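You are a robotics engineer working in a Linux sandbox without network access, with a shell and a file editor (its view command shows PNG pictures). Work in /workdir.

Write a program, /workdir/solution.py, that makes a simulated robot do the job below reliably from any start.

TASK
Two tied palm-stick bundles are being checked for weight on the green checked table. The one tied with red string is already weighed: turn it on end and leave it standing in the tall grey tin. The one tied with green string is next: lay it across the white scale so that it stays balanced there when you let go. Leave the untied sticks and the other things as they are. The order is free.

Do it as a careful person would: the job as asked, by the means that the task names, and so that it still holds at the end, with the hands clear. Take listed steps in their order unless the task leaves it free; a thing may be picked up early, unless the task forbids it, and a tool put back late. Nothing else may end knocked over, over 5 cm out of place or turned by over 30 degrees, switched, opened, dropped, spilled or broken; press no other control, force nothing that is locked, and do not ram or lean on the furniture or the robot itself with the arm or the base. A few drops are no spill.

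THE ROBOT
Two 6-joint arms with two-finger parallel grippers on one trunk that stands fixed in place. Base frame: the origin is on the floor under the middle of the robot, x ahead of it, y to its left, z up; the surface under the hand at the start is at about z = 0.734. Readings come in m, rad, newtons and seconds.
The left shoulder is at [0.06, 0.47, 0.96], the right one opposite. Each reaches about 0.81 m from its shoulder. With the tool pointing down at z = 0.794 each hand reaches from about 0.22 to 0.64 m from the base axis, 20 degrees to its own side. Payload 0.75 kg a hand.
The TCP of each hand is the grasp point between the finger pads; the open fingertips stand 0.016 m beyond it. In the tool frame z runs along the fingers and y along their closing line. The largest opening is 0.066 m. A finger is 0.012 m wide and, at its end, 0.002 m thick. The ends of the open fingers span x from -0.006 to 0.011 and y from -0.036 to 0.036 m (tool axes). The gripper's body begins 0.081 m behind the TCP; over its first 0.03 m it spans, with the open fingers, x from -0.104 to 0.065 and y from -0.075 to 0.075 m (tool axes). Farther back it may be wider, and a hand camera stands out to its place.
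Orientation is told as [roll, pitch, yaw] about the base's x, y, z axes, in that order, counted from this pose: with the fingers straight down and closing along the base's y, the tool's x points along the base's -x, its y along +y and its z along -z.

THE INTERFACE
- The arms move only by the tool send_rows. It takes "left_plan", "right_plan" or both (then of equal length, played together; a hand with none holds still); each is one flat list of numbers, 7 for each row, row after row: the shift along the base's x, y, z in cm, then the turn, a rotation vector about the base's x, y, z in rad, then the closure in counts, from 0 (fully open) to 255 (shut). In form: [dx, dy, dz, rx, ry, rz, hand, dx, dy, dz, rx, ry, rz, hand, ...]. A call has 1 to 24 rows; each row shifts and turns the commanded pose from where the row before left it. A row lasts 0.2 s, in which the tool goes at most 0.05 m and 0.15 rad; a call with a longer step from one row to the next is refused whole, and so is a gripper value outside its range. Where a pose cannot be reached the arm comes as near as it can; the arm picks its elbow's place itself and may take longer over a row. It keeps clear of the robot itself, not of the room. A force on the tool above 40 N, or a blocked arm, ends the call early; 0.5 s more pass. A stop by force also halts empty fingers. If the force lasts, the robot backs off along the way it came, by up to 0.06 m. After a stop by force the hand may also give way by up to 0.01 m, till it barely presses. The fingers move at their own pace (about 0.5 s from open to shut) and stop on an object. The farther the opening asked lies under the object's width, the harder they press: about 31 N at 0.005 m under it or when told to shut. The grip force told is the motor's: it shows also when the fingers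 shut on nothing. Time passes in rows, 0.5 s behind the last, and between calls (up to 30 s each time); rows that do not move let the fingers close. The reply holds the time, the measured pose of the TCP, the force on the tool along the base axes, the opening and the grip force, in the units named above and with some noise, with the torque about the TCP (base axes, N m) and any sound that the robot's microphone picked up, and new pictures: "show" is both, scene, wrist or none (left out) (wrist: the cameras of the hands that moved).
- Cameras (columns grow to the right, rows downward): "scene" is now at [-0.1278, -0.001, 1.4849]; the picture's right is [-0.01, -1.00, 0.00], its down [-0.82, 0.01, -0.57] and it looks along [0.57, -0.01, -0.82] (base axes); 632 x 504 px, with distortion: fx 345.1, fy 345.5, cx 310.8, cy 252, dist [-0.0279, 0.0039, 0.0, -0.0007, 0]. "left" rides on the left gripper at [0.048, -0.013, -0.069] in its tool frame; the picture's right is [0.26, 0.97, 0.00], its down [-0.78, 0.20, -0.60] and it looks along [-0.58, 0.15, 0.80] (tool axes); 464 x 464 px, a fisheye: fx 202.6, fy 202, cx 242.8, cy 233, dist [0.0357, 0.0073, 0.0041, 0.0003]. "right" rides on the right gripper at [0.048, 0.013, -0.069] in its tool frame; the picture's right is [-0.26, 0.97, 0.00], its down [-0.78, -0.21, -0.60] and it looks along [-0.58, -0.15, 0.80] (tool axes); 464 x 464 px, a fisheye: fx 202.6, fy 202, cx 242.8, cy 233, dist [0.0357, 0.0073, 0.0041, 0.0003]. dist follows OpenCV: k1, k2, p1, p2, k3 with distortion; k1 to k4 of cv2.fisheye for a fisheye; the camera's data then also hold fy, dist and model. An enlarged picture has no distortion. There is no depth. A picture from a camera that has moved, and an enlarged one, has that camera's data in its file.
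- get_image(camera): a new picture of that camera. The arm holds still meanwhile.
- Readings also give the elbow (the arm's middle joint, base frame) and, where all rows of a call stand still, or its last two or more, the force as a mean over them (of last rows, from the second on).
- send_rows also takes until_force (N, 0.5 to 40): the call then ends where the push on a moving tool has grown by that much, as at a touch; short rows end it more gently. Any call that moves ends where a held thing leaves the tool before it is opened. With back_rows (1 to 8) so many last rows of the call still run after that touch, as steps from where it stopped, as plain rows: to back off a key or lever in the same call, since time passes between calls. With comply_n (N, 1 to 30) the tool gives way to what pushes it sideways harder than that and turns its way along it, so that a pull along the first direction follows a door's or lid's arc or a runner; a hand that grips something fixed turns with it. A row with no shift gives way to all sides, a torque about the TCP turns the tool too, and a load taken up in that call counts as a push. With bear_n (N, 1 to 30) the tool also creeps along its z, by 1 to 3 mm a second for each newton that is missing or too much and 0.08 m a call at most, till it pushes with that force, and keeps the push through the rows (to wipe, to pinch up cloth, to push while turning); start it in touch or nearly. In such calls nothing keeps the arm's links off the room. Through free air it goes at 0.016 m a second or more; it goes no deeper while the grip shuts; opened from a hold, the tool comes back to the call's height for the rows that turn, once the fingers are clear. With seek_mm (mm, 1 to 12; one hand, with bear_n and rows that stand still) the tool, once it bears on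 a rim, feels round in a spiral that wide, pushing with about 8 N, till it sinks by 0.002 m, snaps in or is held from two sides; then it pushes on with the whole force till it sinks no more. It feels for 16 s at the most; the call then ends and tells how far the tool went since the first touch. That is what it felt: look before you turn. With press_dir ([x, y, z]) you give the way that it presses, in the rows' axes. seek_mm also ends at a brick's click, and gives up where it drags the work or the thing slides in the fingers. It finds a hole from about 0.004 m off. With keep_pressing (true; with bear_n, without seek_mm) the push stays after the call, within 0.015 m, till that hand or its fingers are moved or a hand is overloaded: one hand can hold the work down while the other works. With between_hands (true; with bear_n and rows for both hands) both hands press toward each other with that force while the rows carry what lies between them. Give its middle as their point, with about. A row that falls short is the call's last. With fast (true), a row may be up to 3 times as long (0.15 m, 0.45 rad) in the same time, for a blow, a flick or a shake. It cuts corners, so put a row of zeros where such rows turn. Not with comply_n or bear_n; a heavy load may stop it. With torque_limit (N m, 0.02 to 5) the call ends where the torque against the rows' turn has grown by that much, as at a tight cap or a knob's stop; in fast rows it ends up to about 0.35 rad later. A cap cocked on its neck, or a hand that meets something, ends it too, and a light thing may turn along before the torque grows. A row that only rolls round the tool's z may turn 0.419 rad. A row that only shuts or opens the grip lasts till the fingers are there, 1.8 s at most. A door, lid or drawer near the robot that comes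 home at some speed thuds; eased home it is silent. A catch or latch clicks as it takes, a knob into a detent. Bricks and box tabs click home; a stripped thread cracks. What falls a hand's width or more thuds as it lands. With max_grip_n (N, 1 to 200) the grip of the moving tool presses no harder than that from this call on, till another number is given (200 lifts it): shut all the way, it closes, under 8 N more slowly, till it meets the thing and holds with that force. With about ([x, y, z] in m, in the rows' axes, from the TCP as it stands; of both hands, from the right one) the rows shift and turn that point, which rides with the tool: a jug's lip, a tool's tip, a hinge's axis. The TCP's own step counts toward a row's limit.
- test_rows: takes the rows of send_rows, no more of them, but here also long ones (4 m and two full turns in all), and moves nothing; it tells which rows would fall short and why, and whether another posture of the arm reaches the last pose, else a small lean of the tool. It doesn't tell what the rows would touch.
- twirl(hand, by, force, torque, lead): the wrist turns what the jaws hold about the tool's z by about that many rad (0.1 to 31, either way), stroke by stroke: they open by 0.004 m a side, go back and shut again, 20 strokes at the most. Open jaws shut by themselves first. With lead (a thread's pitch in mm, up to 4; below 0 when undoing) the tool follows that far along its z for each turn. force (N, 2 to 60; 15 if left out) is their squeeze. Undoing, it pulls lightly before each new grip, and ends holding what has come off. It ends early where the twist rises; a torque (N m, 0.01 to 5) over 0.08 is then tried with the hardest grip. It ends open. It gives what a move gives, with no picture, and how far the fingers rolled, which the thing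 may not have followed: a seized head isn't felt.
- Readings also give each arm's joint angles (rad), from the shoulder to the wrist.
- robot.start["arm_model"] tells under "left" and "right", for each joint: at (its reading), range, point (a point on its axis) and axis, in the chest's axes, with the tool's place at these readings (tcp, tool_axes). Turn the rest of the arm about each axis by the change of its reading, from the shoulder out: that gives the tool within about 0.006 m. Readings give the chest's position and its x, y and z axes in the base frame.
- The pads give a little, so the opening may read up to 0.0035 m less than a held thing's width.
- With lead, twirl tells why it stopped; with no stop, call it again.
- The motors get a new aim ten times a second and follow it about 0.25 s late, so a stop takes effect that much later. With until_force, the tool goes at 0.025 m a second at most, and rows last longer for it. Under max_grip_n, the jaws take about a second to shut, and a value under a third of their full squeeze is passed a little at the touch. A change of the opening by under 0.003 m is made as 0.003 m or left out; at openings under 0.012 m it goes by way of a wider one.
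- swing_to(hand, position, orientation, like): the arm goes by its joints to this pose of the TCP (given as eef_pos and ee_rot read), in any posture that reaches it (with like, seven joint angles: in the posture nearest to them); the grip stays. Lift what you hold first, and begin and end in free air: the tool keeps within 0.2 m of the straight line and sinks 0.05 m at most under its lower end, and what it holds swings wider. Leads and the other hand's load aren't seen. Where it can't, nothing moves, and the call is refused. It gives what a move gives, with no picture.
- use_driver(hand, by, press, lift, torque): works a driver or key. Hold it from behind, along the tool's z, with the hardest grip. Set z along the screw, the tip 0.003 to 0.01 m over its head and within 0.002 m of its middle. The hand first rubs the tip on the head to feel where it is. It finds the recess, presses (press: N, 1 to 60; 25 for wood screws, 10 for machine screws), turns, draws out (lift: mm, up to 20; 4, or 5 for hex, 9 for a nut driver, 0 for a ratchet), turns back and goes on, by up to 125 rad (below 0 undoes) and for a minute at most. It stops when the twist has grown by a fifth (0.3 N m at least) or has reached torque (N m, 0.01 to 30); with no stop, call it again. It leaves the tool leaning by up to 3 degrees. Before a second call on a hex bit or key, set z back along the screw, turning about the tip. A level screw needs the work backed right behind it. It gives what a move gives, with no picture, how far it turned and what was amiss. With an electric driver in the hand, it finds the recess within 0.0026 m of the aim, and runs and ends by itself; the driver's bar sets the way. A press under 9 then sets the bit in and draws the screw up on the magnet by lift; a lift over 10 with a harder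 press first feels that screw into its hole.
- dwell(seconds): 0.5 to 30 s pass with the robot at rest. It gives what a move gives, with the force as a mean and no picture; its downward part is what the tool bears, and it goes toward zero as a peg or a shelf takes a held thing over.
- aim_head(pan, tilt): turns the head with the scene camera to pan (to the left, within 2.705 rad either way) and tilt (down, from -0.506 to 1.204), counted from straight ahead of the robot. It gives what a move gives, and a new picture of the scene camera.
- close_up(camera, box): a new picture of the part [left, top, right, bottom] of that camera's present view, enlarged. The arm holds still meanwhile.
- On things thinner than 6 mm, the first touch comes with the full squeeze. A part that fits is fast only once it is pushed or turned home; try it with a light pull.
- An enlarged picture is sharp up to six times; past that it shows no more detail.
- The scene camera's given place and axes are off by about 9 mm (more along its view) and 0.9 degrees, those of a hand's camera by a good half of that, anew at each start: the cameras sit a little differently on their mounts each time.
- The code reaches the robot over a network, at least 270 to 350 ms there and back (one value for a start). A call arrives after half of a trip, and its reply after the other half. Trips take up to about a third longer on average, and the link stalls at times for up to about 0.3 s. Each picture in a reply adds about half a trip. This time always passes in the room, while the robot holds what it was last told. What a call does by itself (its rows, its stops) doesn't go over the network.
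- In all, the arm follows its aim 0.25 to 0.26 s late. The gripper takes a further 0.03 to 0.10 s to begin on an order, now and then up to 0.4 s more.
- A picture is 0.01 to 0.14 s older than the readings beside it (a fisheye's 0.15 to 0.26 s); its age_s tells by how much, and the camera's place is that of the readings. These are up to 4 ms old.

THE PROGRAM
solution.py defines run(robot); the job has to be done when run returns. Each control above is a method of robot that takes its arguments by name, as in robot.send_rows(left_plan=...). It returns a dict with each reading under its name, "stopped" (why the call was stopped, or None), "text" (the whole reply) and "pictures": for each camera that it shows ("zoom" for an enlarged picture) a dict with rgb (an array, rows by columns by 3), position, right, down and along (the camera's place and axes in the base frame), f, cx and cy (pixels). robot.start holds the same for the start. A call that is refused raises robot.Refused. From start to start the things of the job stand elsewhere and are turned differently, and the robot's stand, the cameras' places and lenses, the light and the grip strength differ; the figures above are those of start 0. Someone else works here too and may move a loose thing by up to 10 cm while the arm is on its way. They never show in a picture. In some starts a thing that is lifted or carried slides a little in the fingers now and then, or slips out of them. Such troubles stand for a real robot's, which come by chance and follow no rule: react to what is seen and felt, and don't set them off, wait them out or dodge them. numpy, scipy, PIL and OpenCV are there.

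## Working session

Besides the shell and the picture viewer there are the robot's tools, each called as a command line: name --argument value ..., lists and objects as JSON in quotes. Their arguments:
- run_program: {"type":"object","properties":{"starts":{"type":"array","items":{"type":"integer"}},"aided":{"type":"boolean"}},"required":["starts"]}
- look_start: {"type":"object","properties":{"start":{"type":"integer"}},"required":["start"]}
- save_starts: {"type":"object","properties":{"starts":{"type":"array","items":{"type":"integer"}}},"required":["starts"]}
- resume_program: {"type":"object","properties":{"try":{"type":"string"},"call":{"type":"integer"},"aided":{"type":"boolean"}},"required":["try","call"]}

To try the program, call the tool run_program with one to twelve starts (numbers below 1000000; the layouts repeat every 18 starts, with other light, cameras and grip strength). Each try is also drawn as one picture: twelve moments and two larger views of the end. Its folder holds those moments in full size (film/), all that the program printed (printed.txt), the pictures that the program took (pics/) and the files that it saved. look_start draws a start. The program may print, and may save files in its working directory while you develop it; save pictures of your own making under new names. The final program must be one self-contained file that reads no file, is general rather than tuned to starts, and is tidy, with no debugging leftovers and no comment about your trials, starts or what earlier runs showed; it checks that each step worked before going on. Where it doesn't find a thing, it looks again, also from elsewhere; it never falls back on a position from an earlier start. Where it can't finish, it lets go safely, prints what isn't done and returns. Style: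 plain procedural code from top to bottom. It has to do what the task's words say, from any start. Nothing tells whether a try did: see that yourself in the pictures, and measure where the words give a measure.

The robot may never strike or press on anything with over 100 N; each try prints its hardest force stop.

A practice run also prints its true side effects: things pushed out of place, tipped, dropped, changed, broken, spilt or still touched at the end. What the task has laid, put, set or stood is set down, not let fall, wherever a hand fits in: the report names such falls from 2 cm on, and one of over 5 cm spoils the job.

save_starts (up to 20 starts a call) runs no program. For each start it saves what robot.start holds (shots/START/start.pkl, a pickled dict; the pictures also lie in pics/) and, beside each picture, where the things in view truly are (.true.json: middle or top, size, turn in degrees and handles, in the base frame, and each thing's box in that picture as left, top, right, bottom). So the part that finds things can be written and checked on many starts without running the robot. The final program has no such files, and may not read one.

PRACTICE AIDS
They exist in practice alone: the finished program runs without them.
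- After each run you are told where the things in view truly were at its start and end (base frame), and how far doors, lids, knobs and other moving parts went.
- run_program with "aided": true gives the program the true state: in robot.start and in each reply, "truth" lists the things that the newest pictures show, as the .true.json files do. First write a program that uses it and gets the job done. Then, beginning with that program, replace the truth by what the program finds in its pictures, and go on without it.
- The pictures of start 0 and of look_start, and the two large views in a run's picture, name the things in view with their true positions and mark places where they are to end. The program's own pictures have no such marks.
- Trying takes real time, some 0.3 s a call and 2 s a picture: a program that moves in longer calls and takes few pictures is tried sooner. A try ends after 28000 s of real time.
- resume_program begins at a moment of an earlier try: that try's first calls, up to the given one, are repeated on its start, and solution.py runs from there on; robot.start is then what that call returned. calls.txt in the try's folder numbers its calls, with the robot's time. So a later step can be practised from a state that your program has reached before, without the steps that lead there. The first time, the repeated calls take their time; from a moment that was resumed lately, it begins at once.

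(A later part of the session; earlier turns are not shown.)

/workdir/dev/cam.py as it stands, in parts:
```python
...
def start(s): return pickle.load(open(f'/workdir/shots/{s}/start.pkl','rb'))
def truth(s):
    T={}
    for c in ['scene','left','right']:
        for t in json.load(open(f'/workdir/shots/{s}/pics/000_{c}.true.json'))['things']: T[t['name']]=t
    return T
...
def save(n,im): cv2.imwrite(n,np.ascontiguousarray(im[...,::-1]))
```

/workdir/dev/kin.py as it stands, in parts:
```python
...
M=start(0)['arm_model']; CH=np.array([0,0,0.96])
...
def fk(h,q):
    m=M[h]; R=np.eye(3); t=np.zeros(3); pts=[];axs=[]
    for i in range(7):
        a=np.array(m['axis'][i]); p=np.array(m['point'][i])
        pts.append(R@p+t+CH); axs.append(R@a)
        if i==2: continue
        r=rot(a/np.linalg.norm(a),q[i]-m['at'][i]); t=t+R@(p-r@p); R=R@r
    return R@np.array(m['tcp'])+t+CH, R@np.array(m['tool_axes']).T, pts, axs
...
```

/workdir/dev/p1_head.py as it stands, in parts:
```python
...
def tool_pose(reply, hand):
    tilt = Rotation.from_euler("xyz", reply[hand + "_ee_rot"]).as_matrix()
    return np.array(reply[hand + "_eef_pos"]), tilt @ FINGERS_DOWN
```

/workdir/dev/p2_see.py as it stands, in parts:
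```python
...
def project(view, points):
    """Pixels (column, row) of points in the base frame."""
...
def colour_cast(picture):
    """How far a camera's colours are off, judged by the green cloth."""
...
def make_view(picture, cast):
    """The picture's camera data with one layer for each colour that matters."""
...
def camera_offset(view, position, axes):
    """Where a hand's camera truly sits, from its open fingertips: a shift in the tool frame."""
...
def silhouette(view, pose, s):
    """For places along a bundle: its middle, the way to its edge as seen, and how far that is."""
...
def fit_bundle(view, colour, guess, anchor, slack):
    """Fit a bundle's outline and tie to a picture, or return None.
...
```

```bash
cd /workdir; cat dev/cam.py dev/kin.py dev/mont.py dev/lib0.py dev/e2.py dev/t1.py; ls runs/003_start0 runs/003_start0/pics runs/002_start0/pics
```

```text
import numpy as np, cv2, pickle, json
def project(p, P):
    P=np.asarray(P,float); d=P-np.asarray(p['position'])
    x=d@np.asarray(p['right']); y=d@np.asarray(p['down']); z=d@np.asarray(p['along'])
    fy=p.get('fy',p['f']); k=p.get('dist')
    if p.get('model')=='fisheye':
        r=np.hypot(x,y)+1e-12; t=np.arctan2(r,z)
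        td=t*(1+k[0]*t**2+k[1]*t**4+k[2]*t**6+k[3]*t**8)
        u,v=x/r*td,y/r*td
    else:
        z=np.where(z>1e-3,z,np.nan)
        u,v=x/z,y/z
        if k is not None:
            r2=u*u+v*v; g=1+k[0]*r2+k[1]*r2**2+k[4]*r2**3
            u,v=u*g+2*k[2]*u*v+k[3]*(r2+2*u*u), v*g+k[2]*(r2+2*v*v)+2*k[3]*u*v
    return np.stack([p['cx']+p['f']*u,p['cy']+fy*v],-1)
def ray(p,uv):
    uv=np.asarray(uv,float); fy=p.get('fy',p['f']); k=p.get('dist')
    u=(uv[...,0]-p['cx'])/p['f']; v=(uv[...,1]-p['cy'])/fy
    if p.get('model')=='fisheye':
        td=np.hypot(u,v)+1e-12; t=td.copy()
        for _ in range(12): t=td/(1+k[0]*t**2+k[1]*t**4+k[2]*t**6+k[3]*t**8)
        x,y,z=u/td*np.sin(t),v/td*np.sin(t),np.cos(t)
    else:
        x,y=u,v
        if k is not None:
            for _ in range(10):
                r2=x*x+y*y; g=1+k[0]*r2+k[1]*r2**2+k[4]*r2**3
                x,y=(u-2*k[2]*x*y-k[3]*(r2+2*x*x))/g,(v-k[2]*(r2+2*y*y)-2*k[3]*x*y)/g
        z=np.ones_like(x)
    d=x[...,None]*np.asarray(p['right'])+y[...,None]*np.asarray(p['down'])+z[...,None]*np.asarray(p['along'])
    return d/np.linalg.norm(d,axis=-1,keepdims=True)
def onplane(p,uv,z):
    d=ray(p,uv); o=np.asarray(p['position']); return o+d*((z-o[2])/d[...,2])[...,None]
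def ortho(p,z,x0,x1,y0,y1,res):
    xs=np.arange(x1,x0,-res); ys=np.arange(y1,y0,-res)
    X,Y=np.meshgrid(xs,ys,indexing='ij')
    uv=np.nan_to_num(project(p,np.stack([X,Y,np.full_like(X,z)],-1)),nan=-9).astype(np.float32)
    return cv2.remap(p['rgb'],uv[...,0],uv[...,1],cv2.INTER_CUBIC)
def start(s): return pickle.load(open(f'/workdir/shots/{s}/start.pkl','rb'))
def truth(s):
    T={}
    for c in ['scene','left','right']:
        for t in json.load(open(f'/workdir/shots/{s}/pics/000_{c}.true.json'))['things']: T[t['name']]=t
    return T
def loadpic(path):
    p=json.load(open(path[:-4]+'.json')); p['rgb']=cv2.imread(path)[...,::-1].copy(); return p
def grid(im,x0,x1,y0,y1,res,step=0.1):
    im=im.copy()
    for x in np.arange(np.ceil(x0/step)*step,x1,step):
        r=int(round((x1-x)/res)); cv2.line(im,(0,r),(im.shape[1],r),(255,255,0),1); cv2.putText(im,f'{x:.2f}',(2,r-2),0,0.4,(255,0,255),1)
    for y in np.arange(np.ceil(y0/step)*step,y1,step):
        c=int(round((y1-y)/res)); cv2.line(im,(c,0),(c,im.shape[0]),(255,255,0),1); cv2.putText(im,f'{y:.2f}',(c+2,12),0,0.4,(255,0,255),1)
    return im
def save(n,im): cv2.imwrite(n,np.ascontiguousarray(im[...,::-1]))
import numpy as np
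from scipy.spatial.transform import Rotation as Rot
from cam import start
M=start(0)['arm_model']; CH=np.array([0,0,0.96])
R0=np.diag([-1.,1,-1])
def rot(ax,a): return Rot.from_rotvec(np.asarray(ax,float)*a).as_matrix()
def fk(h,q):
    m=M[h]; R=np.eye(3); t=np.zeros(3); pts=[];axs=[]
    for i in range(7):
        a=np.array(m['axis'][i]); p=np.array(m['point'][i])
        pts.append(R@p+t+CH); axs.append(R@a)
        if i==2: continue
        r=rot(a/np.linalg.norm(a),q[i]-m['at'][i]); t=t+R@(p-r@p); R=R@r
    return R@np.array(m['tcp'])+t+CH, R@np.array(m['tool_axes']).T, pts, axs
def ik(h,p,R,q):
    q=np.array(q,float)
    for _ in range(100):
        pp,RR,pts,axs=fk(h,q)
        e=np.r_[p-pp,0.2*Rot.from_matrix(R@RR.T).as_rotvec()]
        if np.linalg.norm(e)<1e-5: break
        J=np.array([np.r_[np.cross(a,pp-o),0.2*a] for a,o in zip(axs,pts)]).T
        dq=J.T@np.linalg.solve(J@J.T+1e-5*np.eye(6),e)
        q+=dq*min(1,0.2/np.abs(dq).max()); q[3]=max(q[3],0.035)
    return q,np.linalg.norm(e)
import sys, cv2, numpy as np, glob, os
def mont(files,out,cols=3,h=504):
    ims=[]
    for f in files:
        im=cv2.imread(f); im=cv2.resize(im,(int(im.shape[1]*h/im.shape[0]),h),interpolation=cv2.INTER_AREA if im.shape[0]>h else cv2.INTER_CUBIC)
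        cv2.putText(im,'/'.join(f.split('/')[-3::2]),(5,15),0,0.5,(0,255,255),1); ims.append(im)
    rows=[np.hstack(ims[i:i+cols]) for i in range(0,len(ims),cols)]
    w=max(r.shape[1] for r in rows)
    cv2.imwrite(out,np.vstack([np.pad(r,((0,0),(0,w-r.shape[1]),(0,0))) for r in rows]))
if __name__=='__main__':
    d=glob.glob(f'/workdir/runs/{sys.argv[1]}*')[0]
    files=[f for a in sys.argv[5:] for f in sorted(glob.glob(f'{d}/pics/{a}*.png'))]
    mont(files,sys.argv[2],int(sys.argv[3]),int(sys.argv[4]))
import numpy as np, cv2, pickle
from scipy.spatial.transform import Rotation as Rot
np.set_printoptions(precision=4,suppress=True,linewidth=200)
R0=np.diag([-1.,1,-1]); D=np.radians
X,Y,Z=np.eye(3)
def rot(ax,a): return Rot.from_rotvec(np.asarray(ax,float)*a).as_matrix()
def pose(r,h): return np.array(r[h+'_eef_pos']), Rot.from_euler('xyz',r[h+'_ee_rot']).as_matrix()@R0
S={}
LOG=[]
def init(robot):
    S['r']=robot.start
    for h in ('left','right'):
        S[h]=list(pose(robot.start,h))+[0]
def note(tag,r):
    LOG.append((tag,r)); S['r']=r
def dump():
    pickle.dump(LOG,open('log.pkl','wb'))
def rows_to(h,p,R,g,step,turn):
    p0,Ra,g0=S[h]
    p=p0 if p is None else np.array(p,float); R=Ra if R is None else R; g=g0 if g is None else g
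    w=Rot.from_matrix(R@Ra.T).as_rotvec(); d=p-p0
    n=max(1,int(np.ceil(max(np.linalg.norm(d)/step,np.linalg.norm(w)/turn))))
    S[h]=[p,R,g]
    return [[*(d/n*100),*(w/n),g]]*n
def go(robot,h,p=None,R=None,g=None,step=0.04,turn=0.14,tag='',**kw):
    rows=rows_to(h,p,R,g,step,turn)
    for i in range(0,len(rows),24):
        r=robot.send_rows(**{h+'_plan':[float(v) for row in rows[i:i+24] for v in row]},**(kw if i+24>=len(rows) else {k:v for k,v in kw.items() if k!='show'}))
    note(tag,r)
    pm,Rm=pose(r,h)
    print(tag,h,'t',r['clock'],'cmd',S[h][0],'err',(pm-S[h][0])*1000,'rot',np.degrees(Rot.from_matrix(Rm@S[h][1].T).as_rotvec()).round(1),'F',r[h+'_ft_force'],'M',r[h+'_moment'],'w',r[h+'_grip_width'],r[h+'_gripper_force'],'q',r[h+'_joint angles'],r['stopped'])
    return r
def truth(r,name):
    for t in r.get('truth',[]):
        if t['name']==name: return t
def project(p, P):
    P=np.asarray(P,float); d=P-np.asarray(p['position'])
    x=d@np.asarray(p['right']); y=d@np.asarray(p['down']); z=d@np.asarray(p['along'])
    fy=p.get('fy',p['f']); k=p.get('dist')
    if p.get('model')=='fisheye':
        r=np.hypot(x,y)+1e-12; t=np.arctan2(r,z)
        td=t*(1+k[0]*t**2+k[1]*t**4+k[2]*t**6+k[3]*t**8)
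        u,v=x/r*td,y/r*td
    else:
        u,v=x/z,y/z
        if k is not None:
            r2=u*u+v*v; g=1+k[0]*r2+k[1]*r2**2+k[4]*r2**3
            u,v=u*g+2*k[2]*u*v+k[3]*(r2+2*u*u), v*g+k[2]*(r2+2*v*v)+2*k[3]*u*v
    return np.stack([p['cx']+p['f']*u,p['cy']+fy*v],-1)
def zoom(robot,cam,pic,pts,tag=''):
    uv=project(pic,pts); b=[*uv.min(0),*uv.max(0)]
    H,W=pic['rgb'].shape[:2]
    b=[int(max(0,b[0])),int(max(0,b[1])),int(min(W-1,b[2])),int(min(H-1,b[3]))]
    r=robot.close_up(camera=cam,box=b); note(tag,r); return r
def boxpts(x0,x1,y0,y1,z0,z1): return np.array([[x,y,z] for x in (x0,x1) for y in (y0,y1) for z in (z0,z1)])
RED='red-tied stick bundle'
def tr(r,names=(RED,)):
    for n in names:
        t=truth(r,n)
        if t: print('    TRUE',n,{k:v for k,v in t.items() if k not in('name','size')})
def run(robot):
    init(robot); st=robot.start
    go(robot,'left',[0.30,0.30,1.05],tag='left aside')
    go(robot,'right',[0.38,-0.12,1.05],rot(Z,D(90))@R0,tag='turn1')
    Rg=rot(X,D(15))@rot(Y,D(-10))@R0@rot(Z,np.pi)
    go(robot,'right',[0.48,-0.08,0.95],Rg,tag='turn2')
    go(robot,'left',[0.33,0.16,0.86],rot(Z,D(-45))@rot(Y,D(-45))@R0,tag='left look')
    go(robot,'right',[0.548,-0.055,0.82],Rg,tag='low',show='wrist')
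    go(robot,'right',[0.553,-0.046,0.787],Rg,tag='lower',step=0.01,show='wrist')
    r=robot.close_up(camera='left',box=[170,130,330,290]); note('lz',r)
    r=go(robot,'right',g=255,tag='shut',show='wrist'); tr(r)
    r=robot.close_up(camera='left',box=[170,130,330,290]); note('lz',r)
    r=go(robot,'right',[0.53,-0.06,0.85],tag='lift',step=0.02,show='both'); tr(r)
    r=robot.close_up(camera='left',box=[130,130,370,370]); note('lz',r)
    go(robot,'left',[0.30,0.2,1.0],rot(Z,D(-60))@rot(Y,D(-50))@R0,tag='left look')
    r=go(robot,'right',[0.50,-0.08,1.0],tag='lift2',step=0.02,show='both'); tr(r)
    Ri=rot(Y,D(-100))@R0@rot(Z,np.pi)
    r=go(robot,'right',[0.50,-0.10,1.19],Ri,tag='up',turn=0.08,show='both'); tr(r)
    r=go(robot,'right',[0.464,-0.20,1.19],Ri,tag='near',step=0.02,show='both'); tr(r)
    r=go(robot,'right',[0.464,-0.268,1.19],Ri,tag='over',step=0.02,show='both'); tr(r,(RED,'tall stick tin'))
    r=robot.close_up(camera='right',box=[200,250,400,450]); note('lz',r)
    r=robot.get_image(camera='left'); note('l',r)
    dump()
exec(open('p1_head.py').read()+open('p2_see.py').read())
import cam, pickle, time
np.set_printoptions(precision=3,suppress=True,linewidth=200)
T=pickle.load(open('/tmp/T.pkl','rb')); tiles=[]
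for s in range(18):
    d=cam.start(s); tr=cam.truth(s)
    for i,h in enumerate(('left','right')):
        p=d['pictures'][h]; v=make_view(p,colour_cast(p)); pos,R=tool_pose(d,h)
        t0=time.time(); o=camera_offset(v,pos,R)
        print(s,h,colour_cast(p),None if o is None else o*1000,T[2*s+i]*1000,round(time.time()-t0,2))
        if o is None: o=np.zeros(3)
        for sy in (-1,1):
            uv=project(v,pos+(FINGERTIP_OUTLINE*[1,sy,1]-o)@R.T); c=uv[1:3].mean(0).round().astype(int)
            tile=cv2.resize(p['rgb'][c[1]-30:c[1]+30,c[0]-30:c[0]+30],None,fx=2.5,fy=2.5,interpolation=cv2.INTER_CUBIC)
            cv2.polylines(tile,[(((uv-c+30.5)*2.5-0.5)*16).astype(np.int32)],False,(255,0,255),1,cv2.LINE_AA,4); tiles.append(tile)
cam.save('/tmp/a.png',np.vstack([np.hstack(tiles[i:i+12]) for i in range(0,72,12)]))
runs/002_start0/pics:
000_left.json
000_left.png
000_right.json
000_right.png
000_scene.json
000_scene.png
003_scene.json
003_scene.png
004_zoom.json
004_zoom.png
005_zoom.json
005_zoom.png
006_zoom.json
006_zoom.png
007_zoom.json
007_zoom.png
008_zoom.json
008_zoom.png
011_right.json
011_right.png
011_scene.json
011_scene.png
012_right.json
012_right.png
012_scene.json
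012_scene.png
013_left.json
013_left.png
014_zoom.json
014_zoom.png
016_right.json
016_right.png
016_scene.json
016_scene.png
017_zoom.json
017_zoom.png

runs/003_start0:
calls.txt
film
film.png
log.pkl
pics
printed.txt
solution.py

runs/003_start0/pics:
000_left.json
000_left.png
000_right.json
000_right.png
000_scene.json
000_scene.png
007_right.json
007_right.png
008_right.json
008_right.png
009_zoom.json
009_zoom.png
010_right.json
010_right.png
012_zoom.json
012_zoom.png
013_right.json
013_right.png
013_scene.json
013_scene.png
014_zoom.json
014_zoom.png
016_right.json
016_right.png
016_scene.json
016_scene.png
017_right.json
017_right.png
017_scene.json
017_scene.png
018_right.json
018_right.png
018_scene.json
018_scene.png
019_right.json
019_right.png
019_scene.json
019_scene.png
020_zoom.json
020_zoom.png
021_left.json
021_left.png
```

View /workdir/runs/003_start0/film.png

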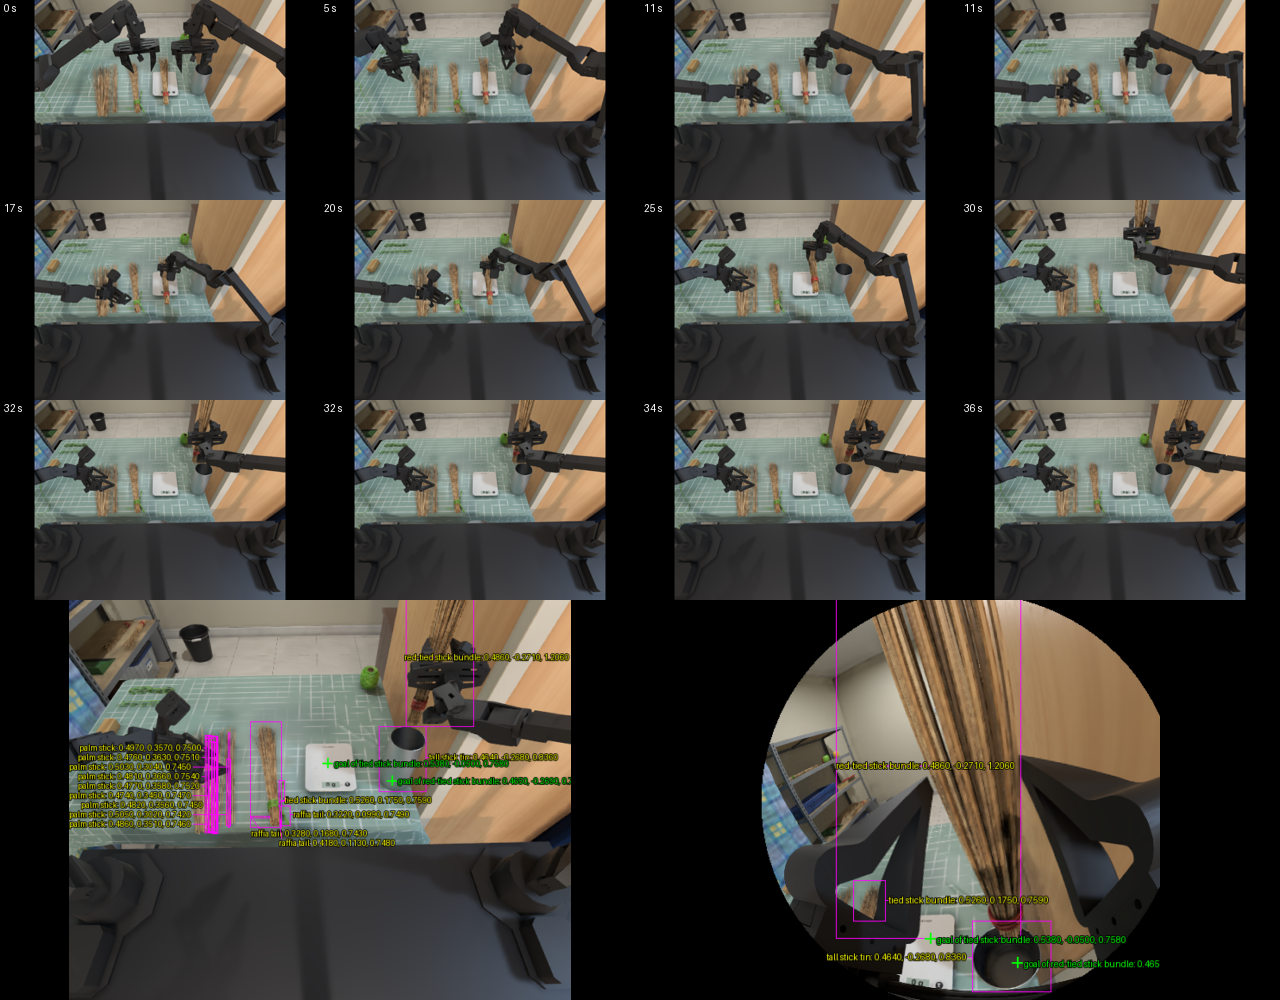

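```bash
cd /workdir; cat runs/003_start0/printed.txt | cut -c1-330; python3 -c "
import json
for t in json.load(open('shots/0/pics/000_scene.true.json'))['things']: print(t)
"; cd dev; python3 mont.py 003 /tmp/a.png 4 440 007 008 010 013_r 016_r 017_r 018_r 019_r
```

```text
left aside left t 2.1 cmd [0.3  0.3  1.05] err [-0.9 -1.6  0.9] rot [-0.1  0.9 -0.1] F [10.3, -7.5, 6.1] M [0.14, 0.34, 0.01] w 0.0659 0.1 q [0.62, -0.199, 0.0, 1.82, 0.003, 1.543, 0.618] None
turn1 right t 5.4 cmd [ 0.38 -0.12  1.05] err [-2.6 -1.6  1. ] rot [-0.2  1.6 -0.5] F [-16.3, -16.4, -9.8] M [0.02, -0.15, -0.04] w 0.0659 0.0 q [0.824, 0.428, 0.0, 1.002, 0.017, 1.735, -0.735] None
turn2 right t 8.6 cmd [ 0.48 -0.08  0.95] err [-4.9 -4.7 -0.4] rot [-2.1  1.7 -0.2] F [-17.6, -15.1, -2.7] M [-0.37, 0.23, 0.02] w 0.0659 0.1 q [0.724, 0.595, 0.0, 1.086, 0.072, 1.206, -2.409] None
left look left t 11.3 cmd [0.33 0.16 0.86] err [-1.9 17.7 28.5] rot [1.3 5.2 4.2] F [-0.8, -1.7, 3.0] M [0.33, 0.05, 0.26] w 0.0659 0.0 q [0.86, 0.009, 0.0, 2.379, -0.86, 0.082, 1.002] None
low right t 12.9 cmd [ 0.548 -0.055  0.82 ] err [-6.5 -5.1 -3. ] rot [-2.   1.6 -0.1] F [-25.4, -19.3, 0.5] M [0.17, -0.38, -0.03] w 0.0659 0.1 q [0.681, 1.019, 0.0, 0.744, 0.089, 1.121, -2.466] None
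lower right t 14.8 cmd [ 0.553 -0.046  0.787] err [-3.7 -5.9 -1.5] rot [-1.7  1.5 -0.1] F [-28.6, -22.3, 1.8] M [0.29, -0.33, 0.03] w 0.0659 0.1 q [0.682, 1.134, 0.0, 0.62, 0.089, 1.127, -2.463] None
shut right t 17.3 cmd [ 0.553 -0.046  0.787] err [-4.3 -4.9 -1.7] rot [-1.8  1.7  0. ] F [-27.1, -22.3, 1.1] M [0.31, -0.35, -0.02] w 0.0492 31.2 q [0.684, 1.138, 0.0, 0.614, 0.091, 1.131, -2.464] None
    TRUE red-tied stick bundle {'centre': [0.573, -0.054, 0.775], 'yaw': -90.0, 'tilt': 1, 'foot_top_z': [0.754, 0.796]}
lift right t 19.6 cmd [ 0.53 -0.06  0.85] err [ -5.1  -7.9 -27.7] rot [-3.2  3.4  0. ] F [27.1, 21.1, -4.8] M [-0.18, 0.3, 0.04] w 0.0492 31.0 q [0.688, 0.953, 0.0, 0.848, 0.089, 1.121, -2.459] None
    TRUE red-tied stick bundle {'centre': [0.549, -0.071, 0.811], 'yaw': -90.0, 'tilt': 1, 'foot_top_z': [0.791, 0.832]}
left look left t 22.4 cmd [0.3 0.2 1. ] err [-6.  17.6 16.8] rot [3.6 5.7 3.7] F [-1.1, -1.6, -8.1] M [-0.09, -0.29, 0.07] w 0.0659 0.2 q [0.686, -0.44, 0.0, 2.337, 0.464, 0.557, -0.583] None
lift2 right t 24.8 cmd [ 0.5  -0.08  1.  ] err [ -1.5  -3.  -29.3] rot [-3.5  3.8 -0.1] F [-2.3, -2.0, -10.6] M [0.37, -0.19, 0.02] w 0.0492 31.4 q [0.696, 0.724, 0.0, 0.78, 0.08, 1.424, -2.423] None
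    TRUE red-tied stick bundle {'centre': [0.523, -0.086, 0.959], 'yaw': -90.0, 'tilt': 2, 'foot_top_z': [0.936, 0.983]}
up right t 29.9 cmd [ 0.5  -0.1   1.19] err [ 0.9  4.  -8.7] rot [-0.7  2.4 -0.5] F [7.2, 9.5, 2.7] M [0.01, 0.31, 0.38] w 0.0492 31.5 q [0.997, 0.337, 0.0, 1.466, -1.862, 1.061, -1.237] None
    TRUE red-tied stick bundle {'centre': [0.519, -0.104, 1.204], 'yaw': -104.0, 'tilt': 92, 'foot_top_z': [0.962, 1.447]}
near right t 32.3 cmd [ 0.464 -0.2    1.19 ] err [  4.5   5.  -10.2] rot [-1.2  2.4 -1.3] F [8.1, 14.9, -1.5] M [0.16, -0.06, -0.38] w 0.0492 30.8 q [0.923, 0.028, 0.0, 1.899, -1.96, 1.047, -1.087] None
    TRUE red-tied stick bundle {'centre': [0.486, -0.203, 1.203], 'yaw': -105.0, 'tilt': 92, 'foot_top_z': [0.96, 1.446]}
over right t 34.2 cmd [ 0.464 -0.268  1.19 ] err [ 4.9  4.5 -6.8] rot [-0.8  2.3 -1.2] F [9.9, 12.0, -0.5] M [0.1, -0.08, -0.41] w 0.0492 31.4 q [0.784, -0.136, 0.0, 2.077, -2.054, 0.935, -1.0] None
    TRUE red-tied stick bundle {'centre': [0.486, -0.271, 1.207], 'yaw': -105.0, 'tilt': 92, 'foot_top_z': [0.964, 1.449]}
    TRUE tall stick tin {'centre': [0.464, -0.268, 0.836], 'yaw': -98.0, 'tilt': 1, 'foot_top_z': [0.74, 0.931]}
{'name': 'red-tied stick bundle', 'centre': [0.574, -0.05, 0.775], 'size': [0.084, 0.483, 0.036], 'yaw': -90.0, 'tilt': 0, 'foot_top_z': [0.755, 0.795], 'box': [312, 137, 338, 265]}
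{'name': 'tall stick tin', 'centre': [0.464, -0.268, 0.836], 'size': [0.1, 0.1, 0.19], 'yaw': -98.0, 'tilt': 1, 'foot_top_z': [0.74, 0.931], 'box': [390, 160, 449, 241]}
{'name': 'tied stick bundle', 'centre': [0.526, 0.175, 0.759], 'size': [0.11, 0.483, 0.038], 'yaw': -81.0, 'tilt': 0, 'foot_top_z': [0.74, 0.778], 'box': [228, 153, 267, 286]}
{'name': 'bundle scale pan', 'top': [0.538, -0.05, 0.758], 'size': [0.146, 0.14], 'yaw': -90.0}
{'name': 'raffia tail', 'centre': [0.322, 0.099, 0.749], 'corners': [[0.351, 0.113, 0.765], [0.351, 0.113, 0.765], [0.29, 0.082, 0.744], [0.29, 0.082, 0.744]], 'top_z': 0.765, 'box': [265, 259, 278, 284]}
{'name': 'bundle scale tare button', 'centre': [0.434, -0.105, 0.759], 'handles': [[0.434, -0.105, 0.761]], 'moves': 'slides', 'axis': [0.0, 0.0, -1.0], 'now': -0.0, 'shut_open': [0.0, 0.002], 'box': [347, 229, 354, 235]}
{'name': 'raffia tail', 'centre': [0.328, 0.168, 0.743], 'corners': [[0.346, 0.146, 0.75], [0.325, 0.206, 0.741], [0.325, 0.206, 0.741], [0.33, 0.144, 0.743]], 'top_z': 0.75, 'box': [229, 272, 252, 274]}
{'name': 'raffia tail', 'centre': [0.418, 0.113, 0.748], 'corners': [[0.471, 0.11, 0.743], [0.367, 0.115, 0.767], [0.367, 0.115, 0.767], [0.471, 0.11, 0.743]], 'top_z': 0.767, 'box': [264, 227, 271, 253]}
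{'name': 'bundle scale', 'centre': [0.52, -0.05, 0.749], 'size': [0.17, 0.22, 0.018], 'yaw': -90.0, 'tilt': 0, 'foot_top_z': [0.74, 0.758], 'box': [297, 180, 362, 242]}
```

View /tmp/a.png

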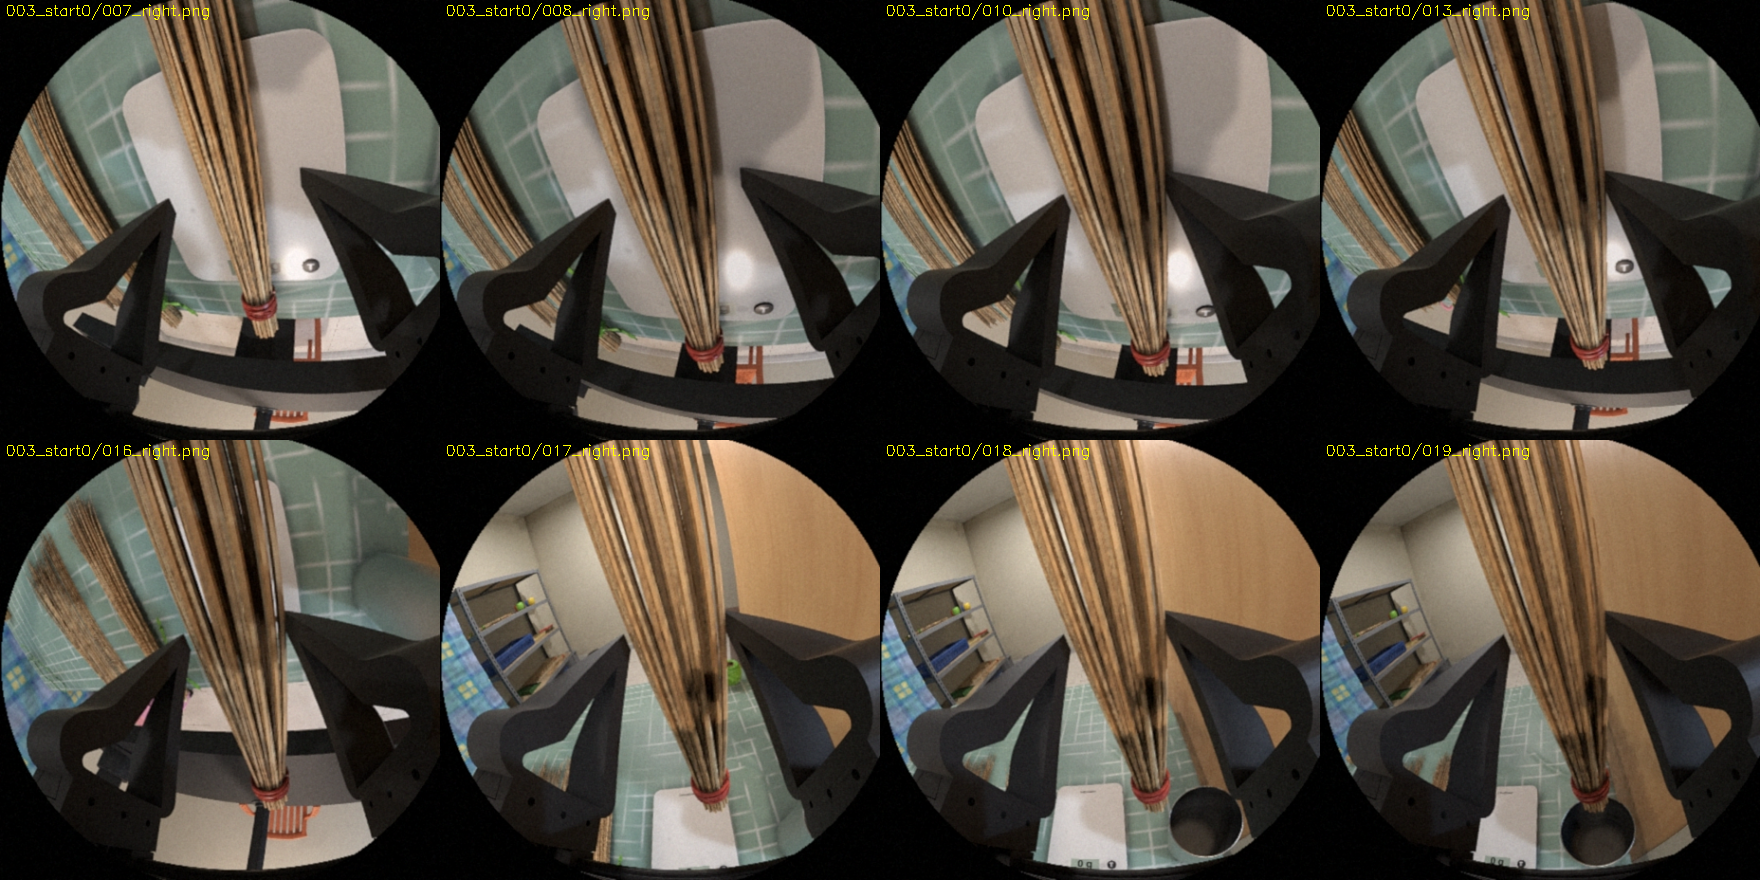

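```bash
cd /workdir/dev; cat > t2.py <<'EOF'
exec(open('p1_head.py').read()+open('p2_see.py').read())
import cam, pickle, time, sys
np.set_printoptions(precision=4,suppress=True,linewidth=200)
L=pickle.load(open('../runs/003_start0/log.pkl','rb'))
d=cam.start(0); p=d['pictures']['right']; cast=colour_cast(p); off=camera_offset(make_view(p,cast),*tool_pose(d,'right')); print(off)
tiles=[]
def draw(v,pose):
    im=cv2.resize(v['rgb'],None,fx=2,fy=2,interpolation=cv2.INTER_CUBIC)
    if pose is None: return im
    s=np.arange(0,0.48,0.01); m,sw,w,_=silhouette(v,pose,s)
    for sd in (-1,1):
        uv=project(v,m+sd*w[:,None]*sw); cv2.polylines(im,[((uv+.25)*2*16).astype(np.int32)],False,(0,255,255),1,cv2.LINE_AA,4)
    for uv in project(v,v['dev']['edges']): cv2.circle(im,tuple(((uv+.25)*2).astype(int)),2,(255,0,255),-1)
    cv2.circle(im,tuple(((v['dev']['tie']+.25)*2).astype(int)),3,(0,0,255),-1)
    return im
for tag,r in L:
    if 'right' in r.get('pictures',{}) and tag in('low','lower','shut','lift'):
        pos,R=tool_pose(r,'right'); p=dict(r['pictures']['right']); p['position']=np.array(p['position'])+R@off
        v=make_view(p,cast)
        g=(np.array([0.333,-0.05,0.775+(0.036 if tag=='lift' else 0)]),np.eye(3))
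        t0=time.time(); f=fit_bundle(v,'red',g,0.215,np.array([0.02,0.02,0.01,0.08,0.08]))
        print(tag,pos,time.time()-t0)
        if f is not None:
            print('   tcp in bundle',(pos-f[0])@f[1],'butt',f[0],'dir',f[1][:,0],np.median(np.abs(v['dev']['res'][7:])),v['dev']['res'][:7].round(2))
        tiles.append(draw(v,f))
cam.save('/tmp/a.png',np.vstack([np.hstack(tiles[:2]),np.hstack(tiles[2:])]))
EOF
python3 t2.py
```

```text
[-0.0009 -0.0028 -0.0001]
low [ 0.5415 -0.0601  0.817 ] 0.06978631019592285
   tcp in bundle [ 0.2342 -0.0204  0.0683] butt [ 0.3109 -0.0267  0.7419] dir [ 0.998  -0.0556  0.0292] 0.2255044938802872 [-1.13  0.57 -2.68 -0.37 -0.7   0.07 -0.2 ]
lower [ 0.5493 -0.0519  0.7855] 0.09646868705749512
   tcp in bundle [ 0.2669 -0.0104  0.0292] butt [ 0.2838 -0.0266  0.753 ] dir [ 0.9984 -0.056   0.0125] 0.3415915506635247 [-2.48  0.57 -1.93 -0.16 -0.7   0.06 -0.49]
shut [ 0.5487 -0.0509  0.7853] 0.0558929443359375
   tcp in bundle [ 0.2685 -0.0024  0.0218] butt [ 0.2816 -0.0331  0.7555] dir [ 0.9979 -0.0576  0.0299] 0.3399761633616124 [-2.6   0.23 -1.31 -0.37 -0.72 -0.82 -0.37]
lift [ 0.5249 -0.0679  0.8223] 0.04616236686706543
   tcp in bundle [ 0.2539 -0.0029  0.0221] butt [ 0.2717 -0.0528  0.7976] dir [ 0.9988 -0.0481  0.0105] 0.2029113335204593 [-3.08 -0.66 -1.12 -0.13 -0.6   0.25 -0.73]
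```

View /tmp/a.png

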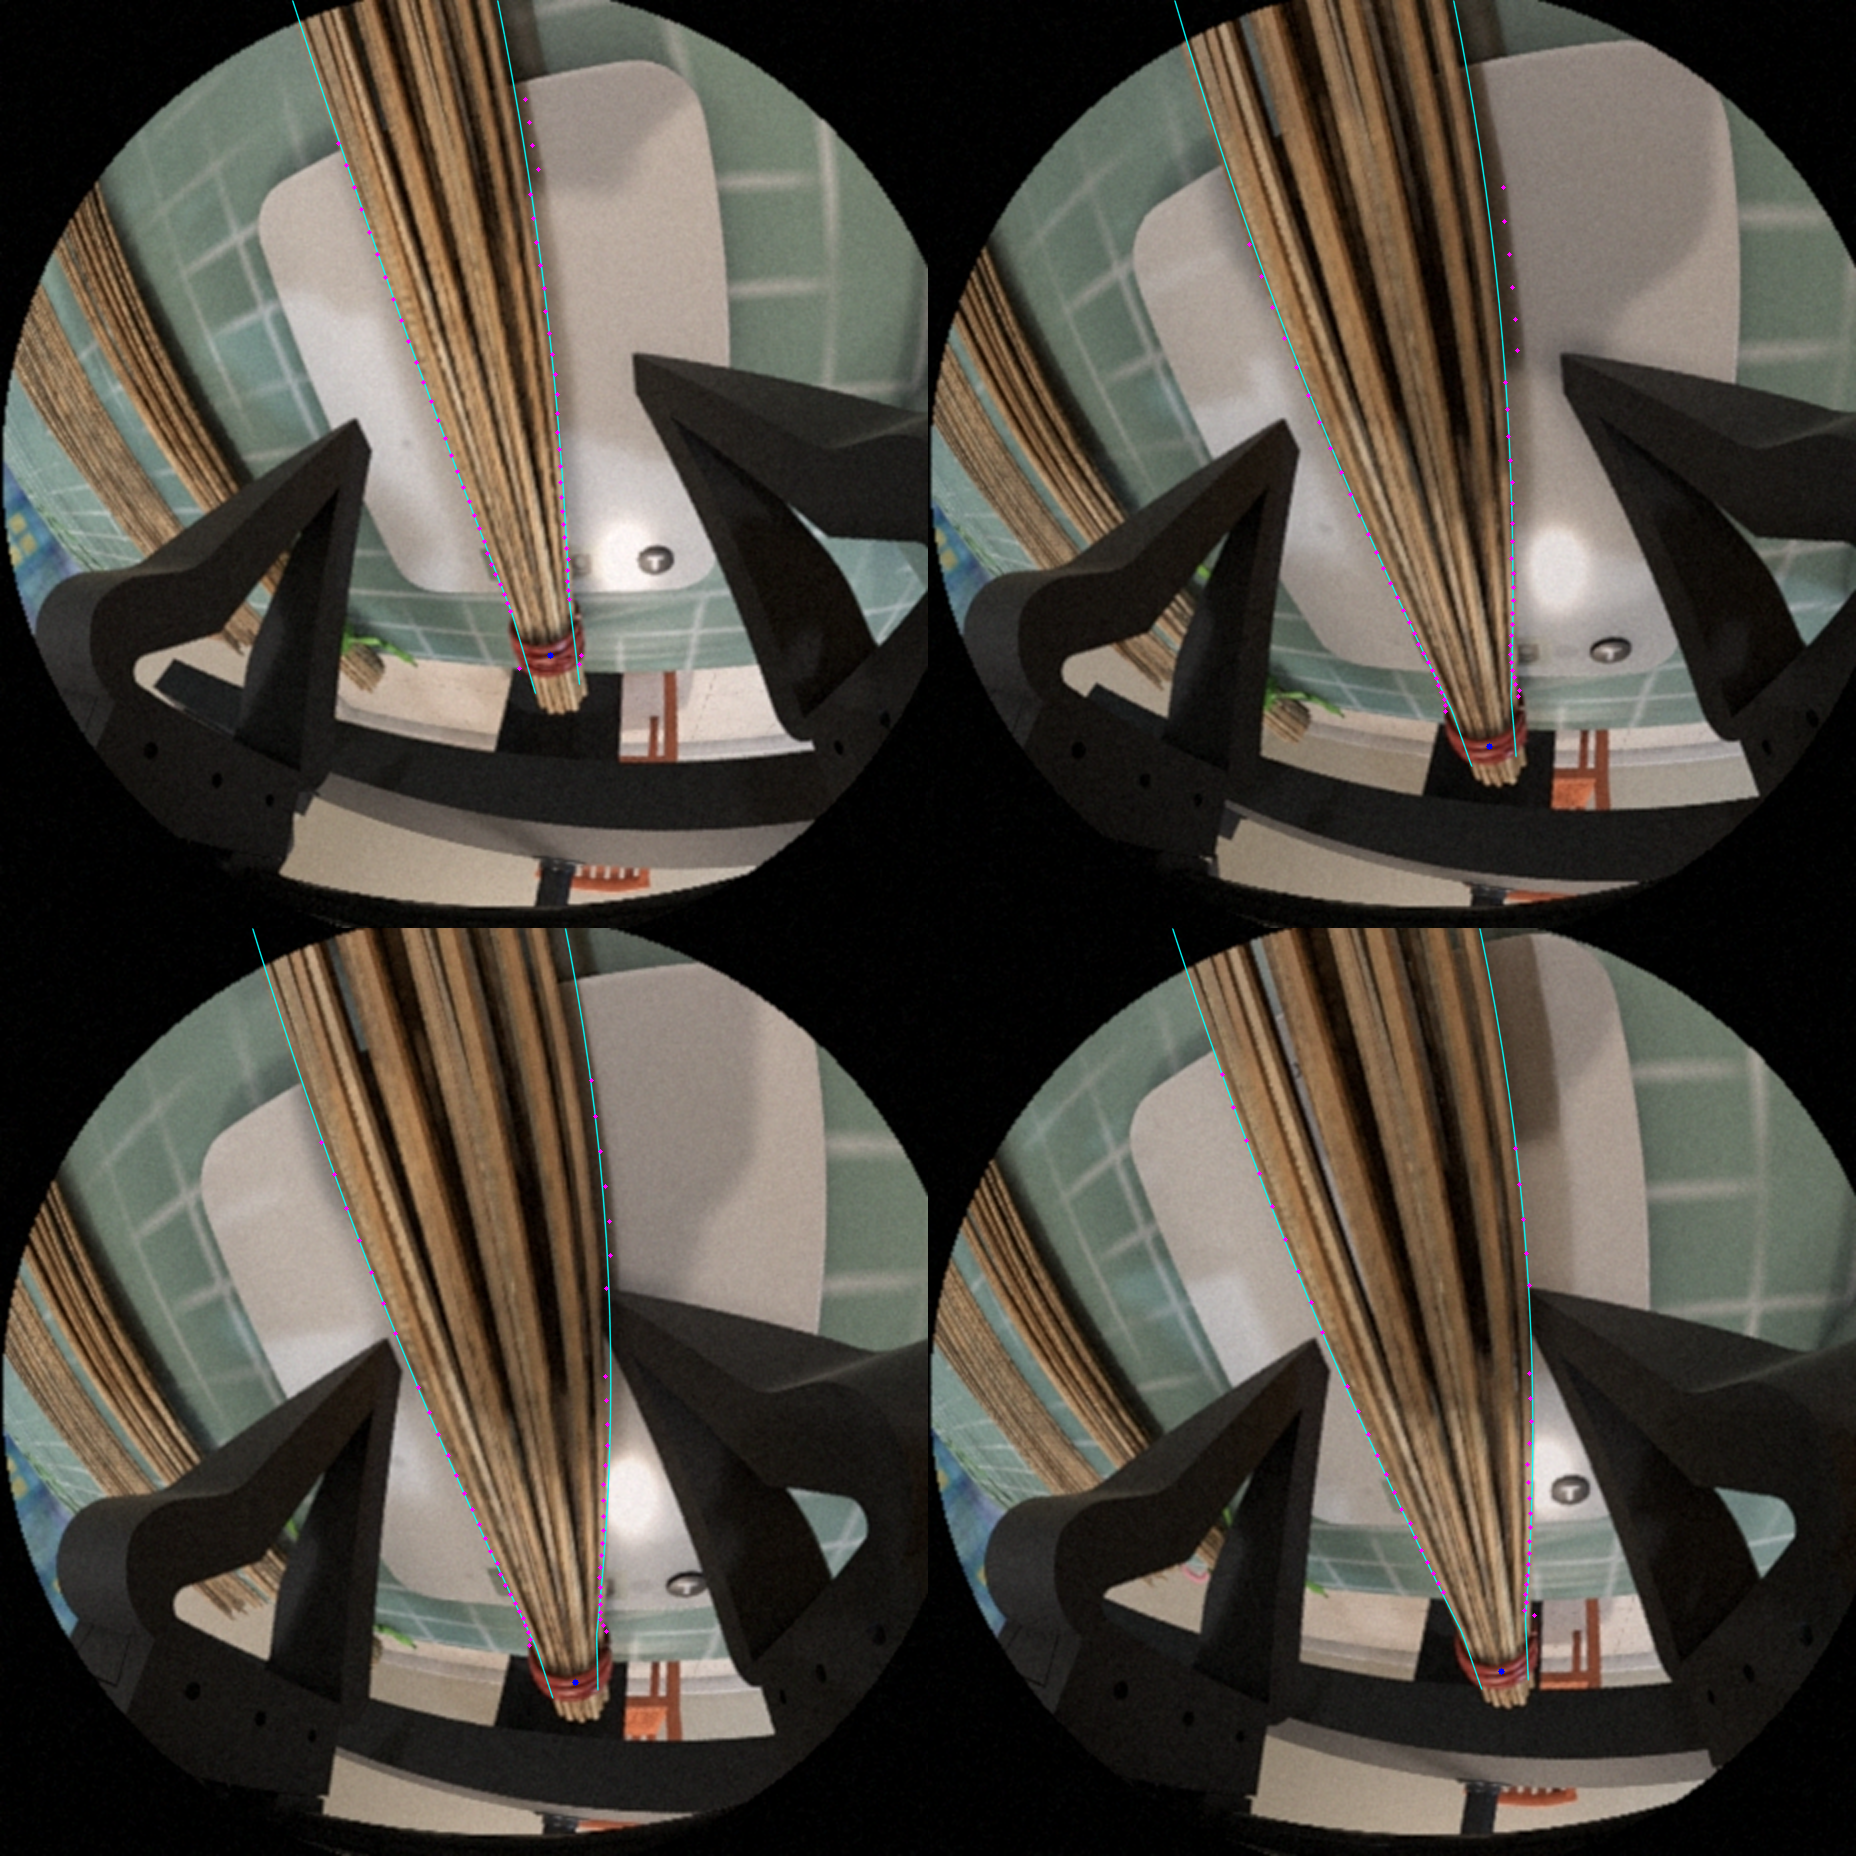

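```bash
cd /workdir/dev; cat > t3.py <<'EOF'
from kin import *
import cam, pickle
np.set_printoptions(precision=3,suppress=True,linewidth=200)
for h in M:
    print(h); 
    for k,v in M[h].items(): print(' ',k,np.array(v).tolist())
L=pickle.load(open('../runs/003_start0/log.pkl','rb'))
for tag,r in L:
    q=r['right_joint angles']; p,R,pts,ax=fk('right',q)
    W=p-0.2*R[:,2]
    print(tag,np.linalg.norm(W-[0.06,-0.47,0.96]).round(3),q[3],np.linalg.norm(r['right_ft_force']).round(1),r['right_elbow'])
for s in range(18):
    t=cam.truth(s); st=cam.start(s)
    y0=t['bundle scale']['centre'][1]; c=t['tall stick tin']['centre']
    print(s,y0,c,round(c[1]-y0,3),t['tied stick bundle']['centre'],t['tied stick bundle']['yaw'],st['chest position'])
EOF
python3 t3.py
```

```text
left
  at [1.06465, 0.44157, 0.0, 0.75695, 0.0, 1.95704, 1.0636]
  range [[-3.05433, 3.05433], [-1.81514, 1.22173], [0.0, 0.0], [0.03491, 3.10669], [-3.05433, 3.05433], [-1.8326, 2.19911], [-3.05433, 3.05433]]
  point [[0.06, 0.47, -0.0481], [0.06, 0.47, 0.0], [0.06, 0.47, 0.0], [0.1483, 0.3108, 0.2458], [0.2386, 0.1478, 0.3185], [0.2837, 0.0664, 0.3549], [0.283, 0.0676, 0.2502]]
  axis [[0.0, 0.0, -1.0], [0.8746, 0.4848, 0.0], [0.0, 0.0, 0.0], [0.8746, 0.4848, 0.0], [-0.4516, 0.8147, -0.3638], [0.8746, 0.4848, 0.0001], [0.0067, -0.0122, 0.9999]]
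  slides [False, False, False, False, False, False, False]
  tcp [0.2825, 0.0688, 0.1552]
  tool_axes [[-1.0, 0.0003, 0.0059], [0.0004, 0.9999, 0.0122], [-0.0059, 0.0122, -0.9999]]
right
  at [1.04406, 0.20473, 0.0, 1.11614, -0.0007, 1.8326, 1.04196]
  range [[-3.05433, 3.05433], [-1.81514, 1.22173], [0.0, 0.0], [0.03491, 3.10669], [-3.05433, 3.05433], [-1.8326, 2.19911], [-3.05433, 3.05433]]
  point [[0.06, -0.47, -0.0481], [0.06, -0.47, 0.0], [0.06, -0.47, 0.0], [0.12, -0.3669, 0.2816], [0.2174, -0.1994, 0.3311], [0.2661, -0.1156, 0.3558], [0.2656, -0.1167, 0.2511]]
  axis [[0.0, 0.0, 1.0], [-0.8644, 0.5028, 0.0], [0.0, 0.0, 0.0], [-0.8644, 0.5028, 0.0], [0.4871, 0.8376, 0.2473], [-0.8643, 0.5029, -0.0007], [-0.0053, -0.0106, -0.9999]]
  slides [False, False, False, False, False, False, False]
  tcp [0.2651, -0.1177, 0.1561]
  tool_axes [[-1.0, -0.0011, 0.0045], [-0.0012, 0.9999, -0.0106], [-0.0045, -0.0106, -0.9999]]
left aside 0.543 1.115 5.8 [0.12, -0.367, 1.2421]
turn1 0.557 1.002 25.1 [0.1807, -0.339, 1.208]
turn2 0.547 1.086 23.3 [0.223, -0.326, 1.175]
left look 0.548 1.082 19.8 [0.223, -0.326, 1.175]
low 0.583 0.744 31.9 [0.2832, -0.29, 1.067]
lower 0.592 0.62 36.3 [0.291, -0.283, 1.033]Traceback (most recent call last):
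  File "/workdir/dev/t3.py", line 9, in <module>
    q=r['right_joint angles']; p,R,pts,ax=fk('right',q)
      ~^^^^^^^^^^^^^^^^^^^^^^
KeyError: 'right_joint angles'
```

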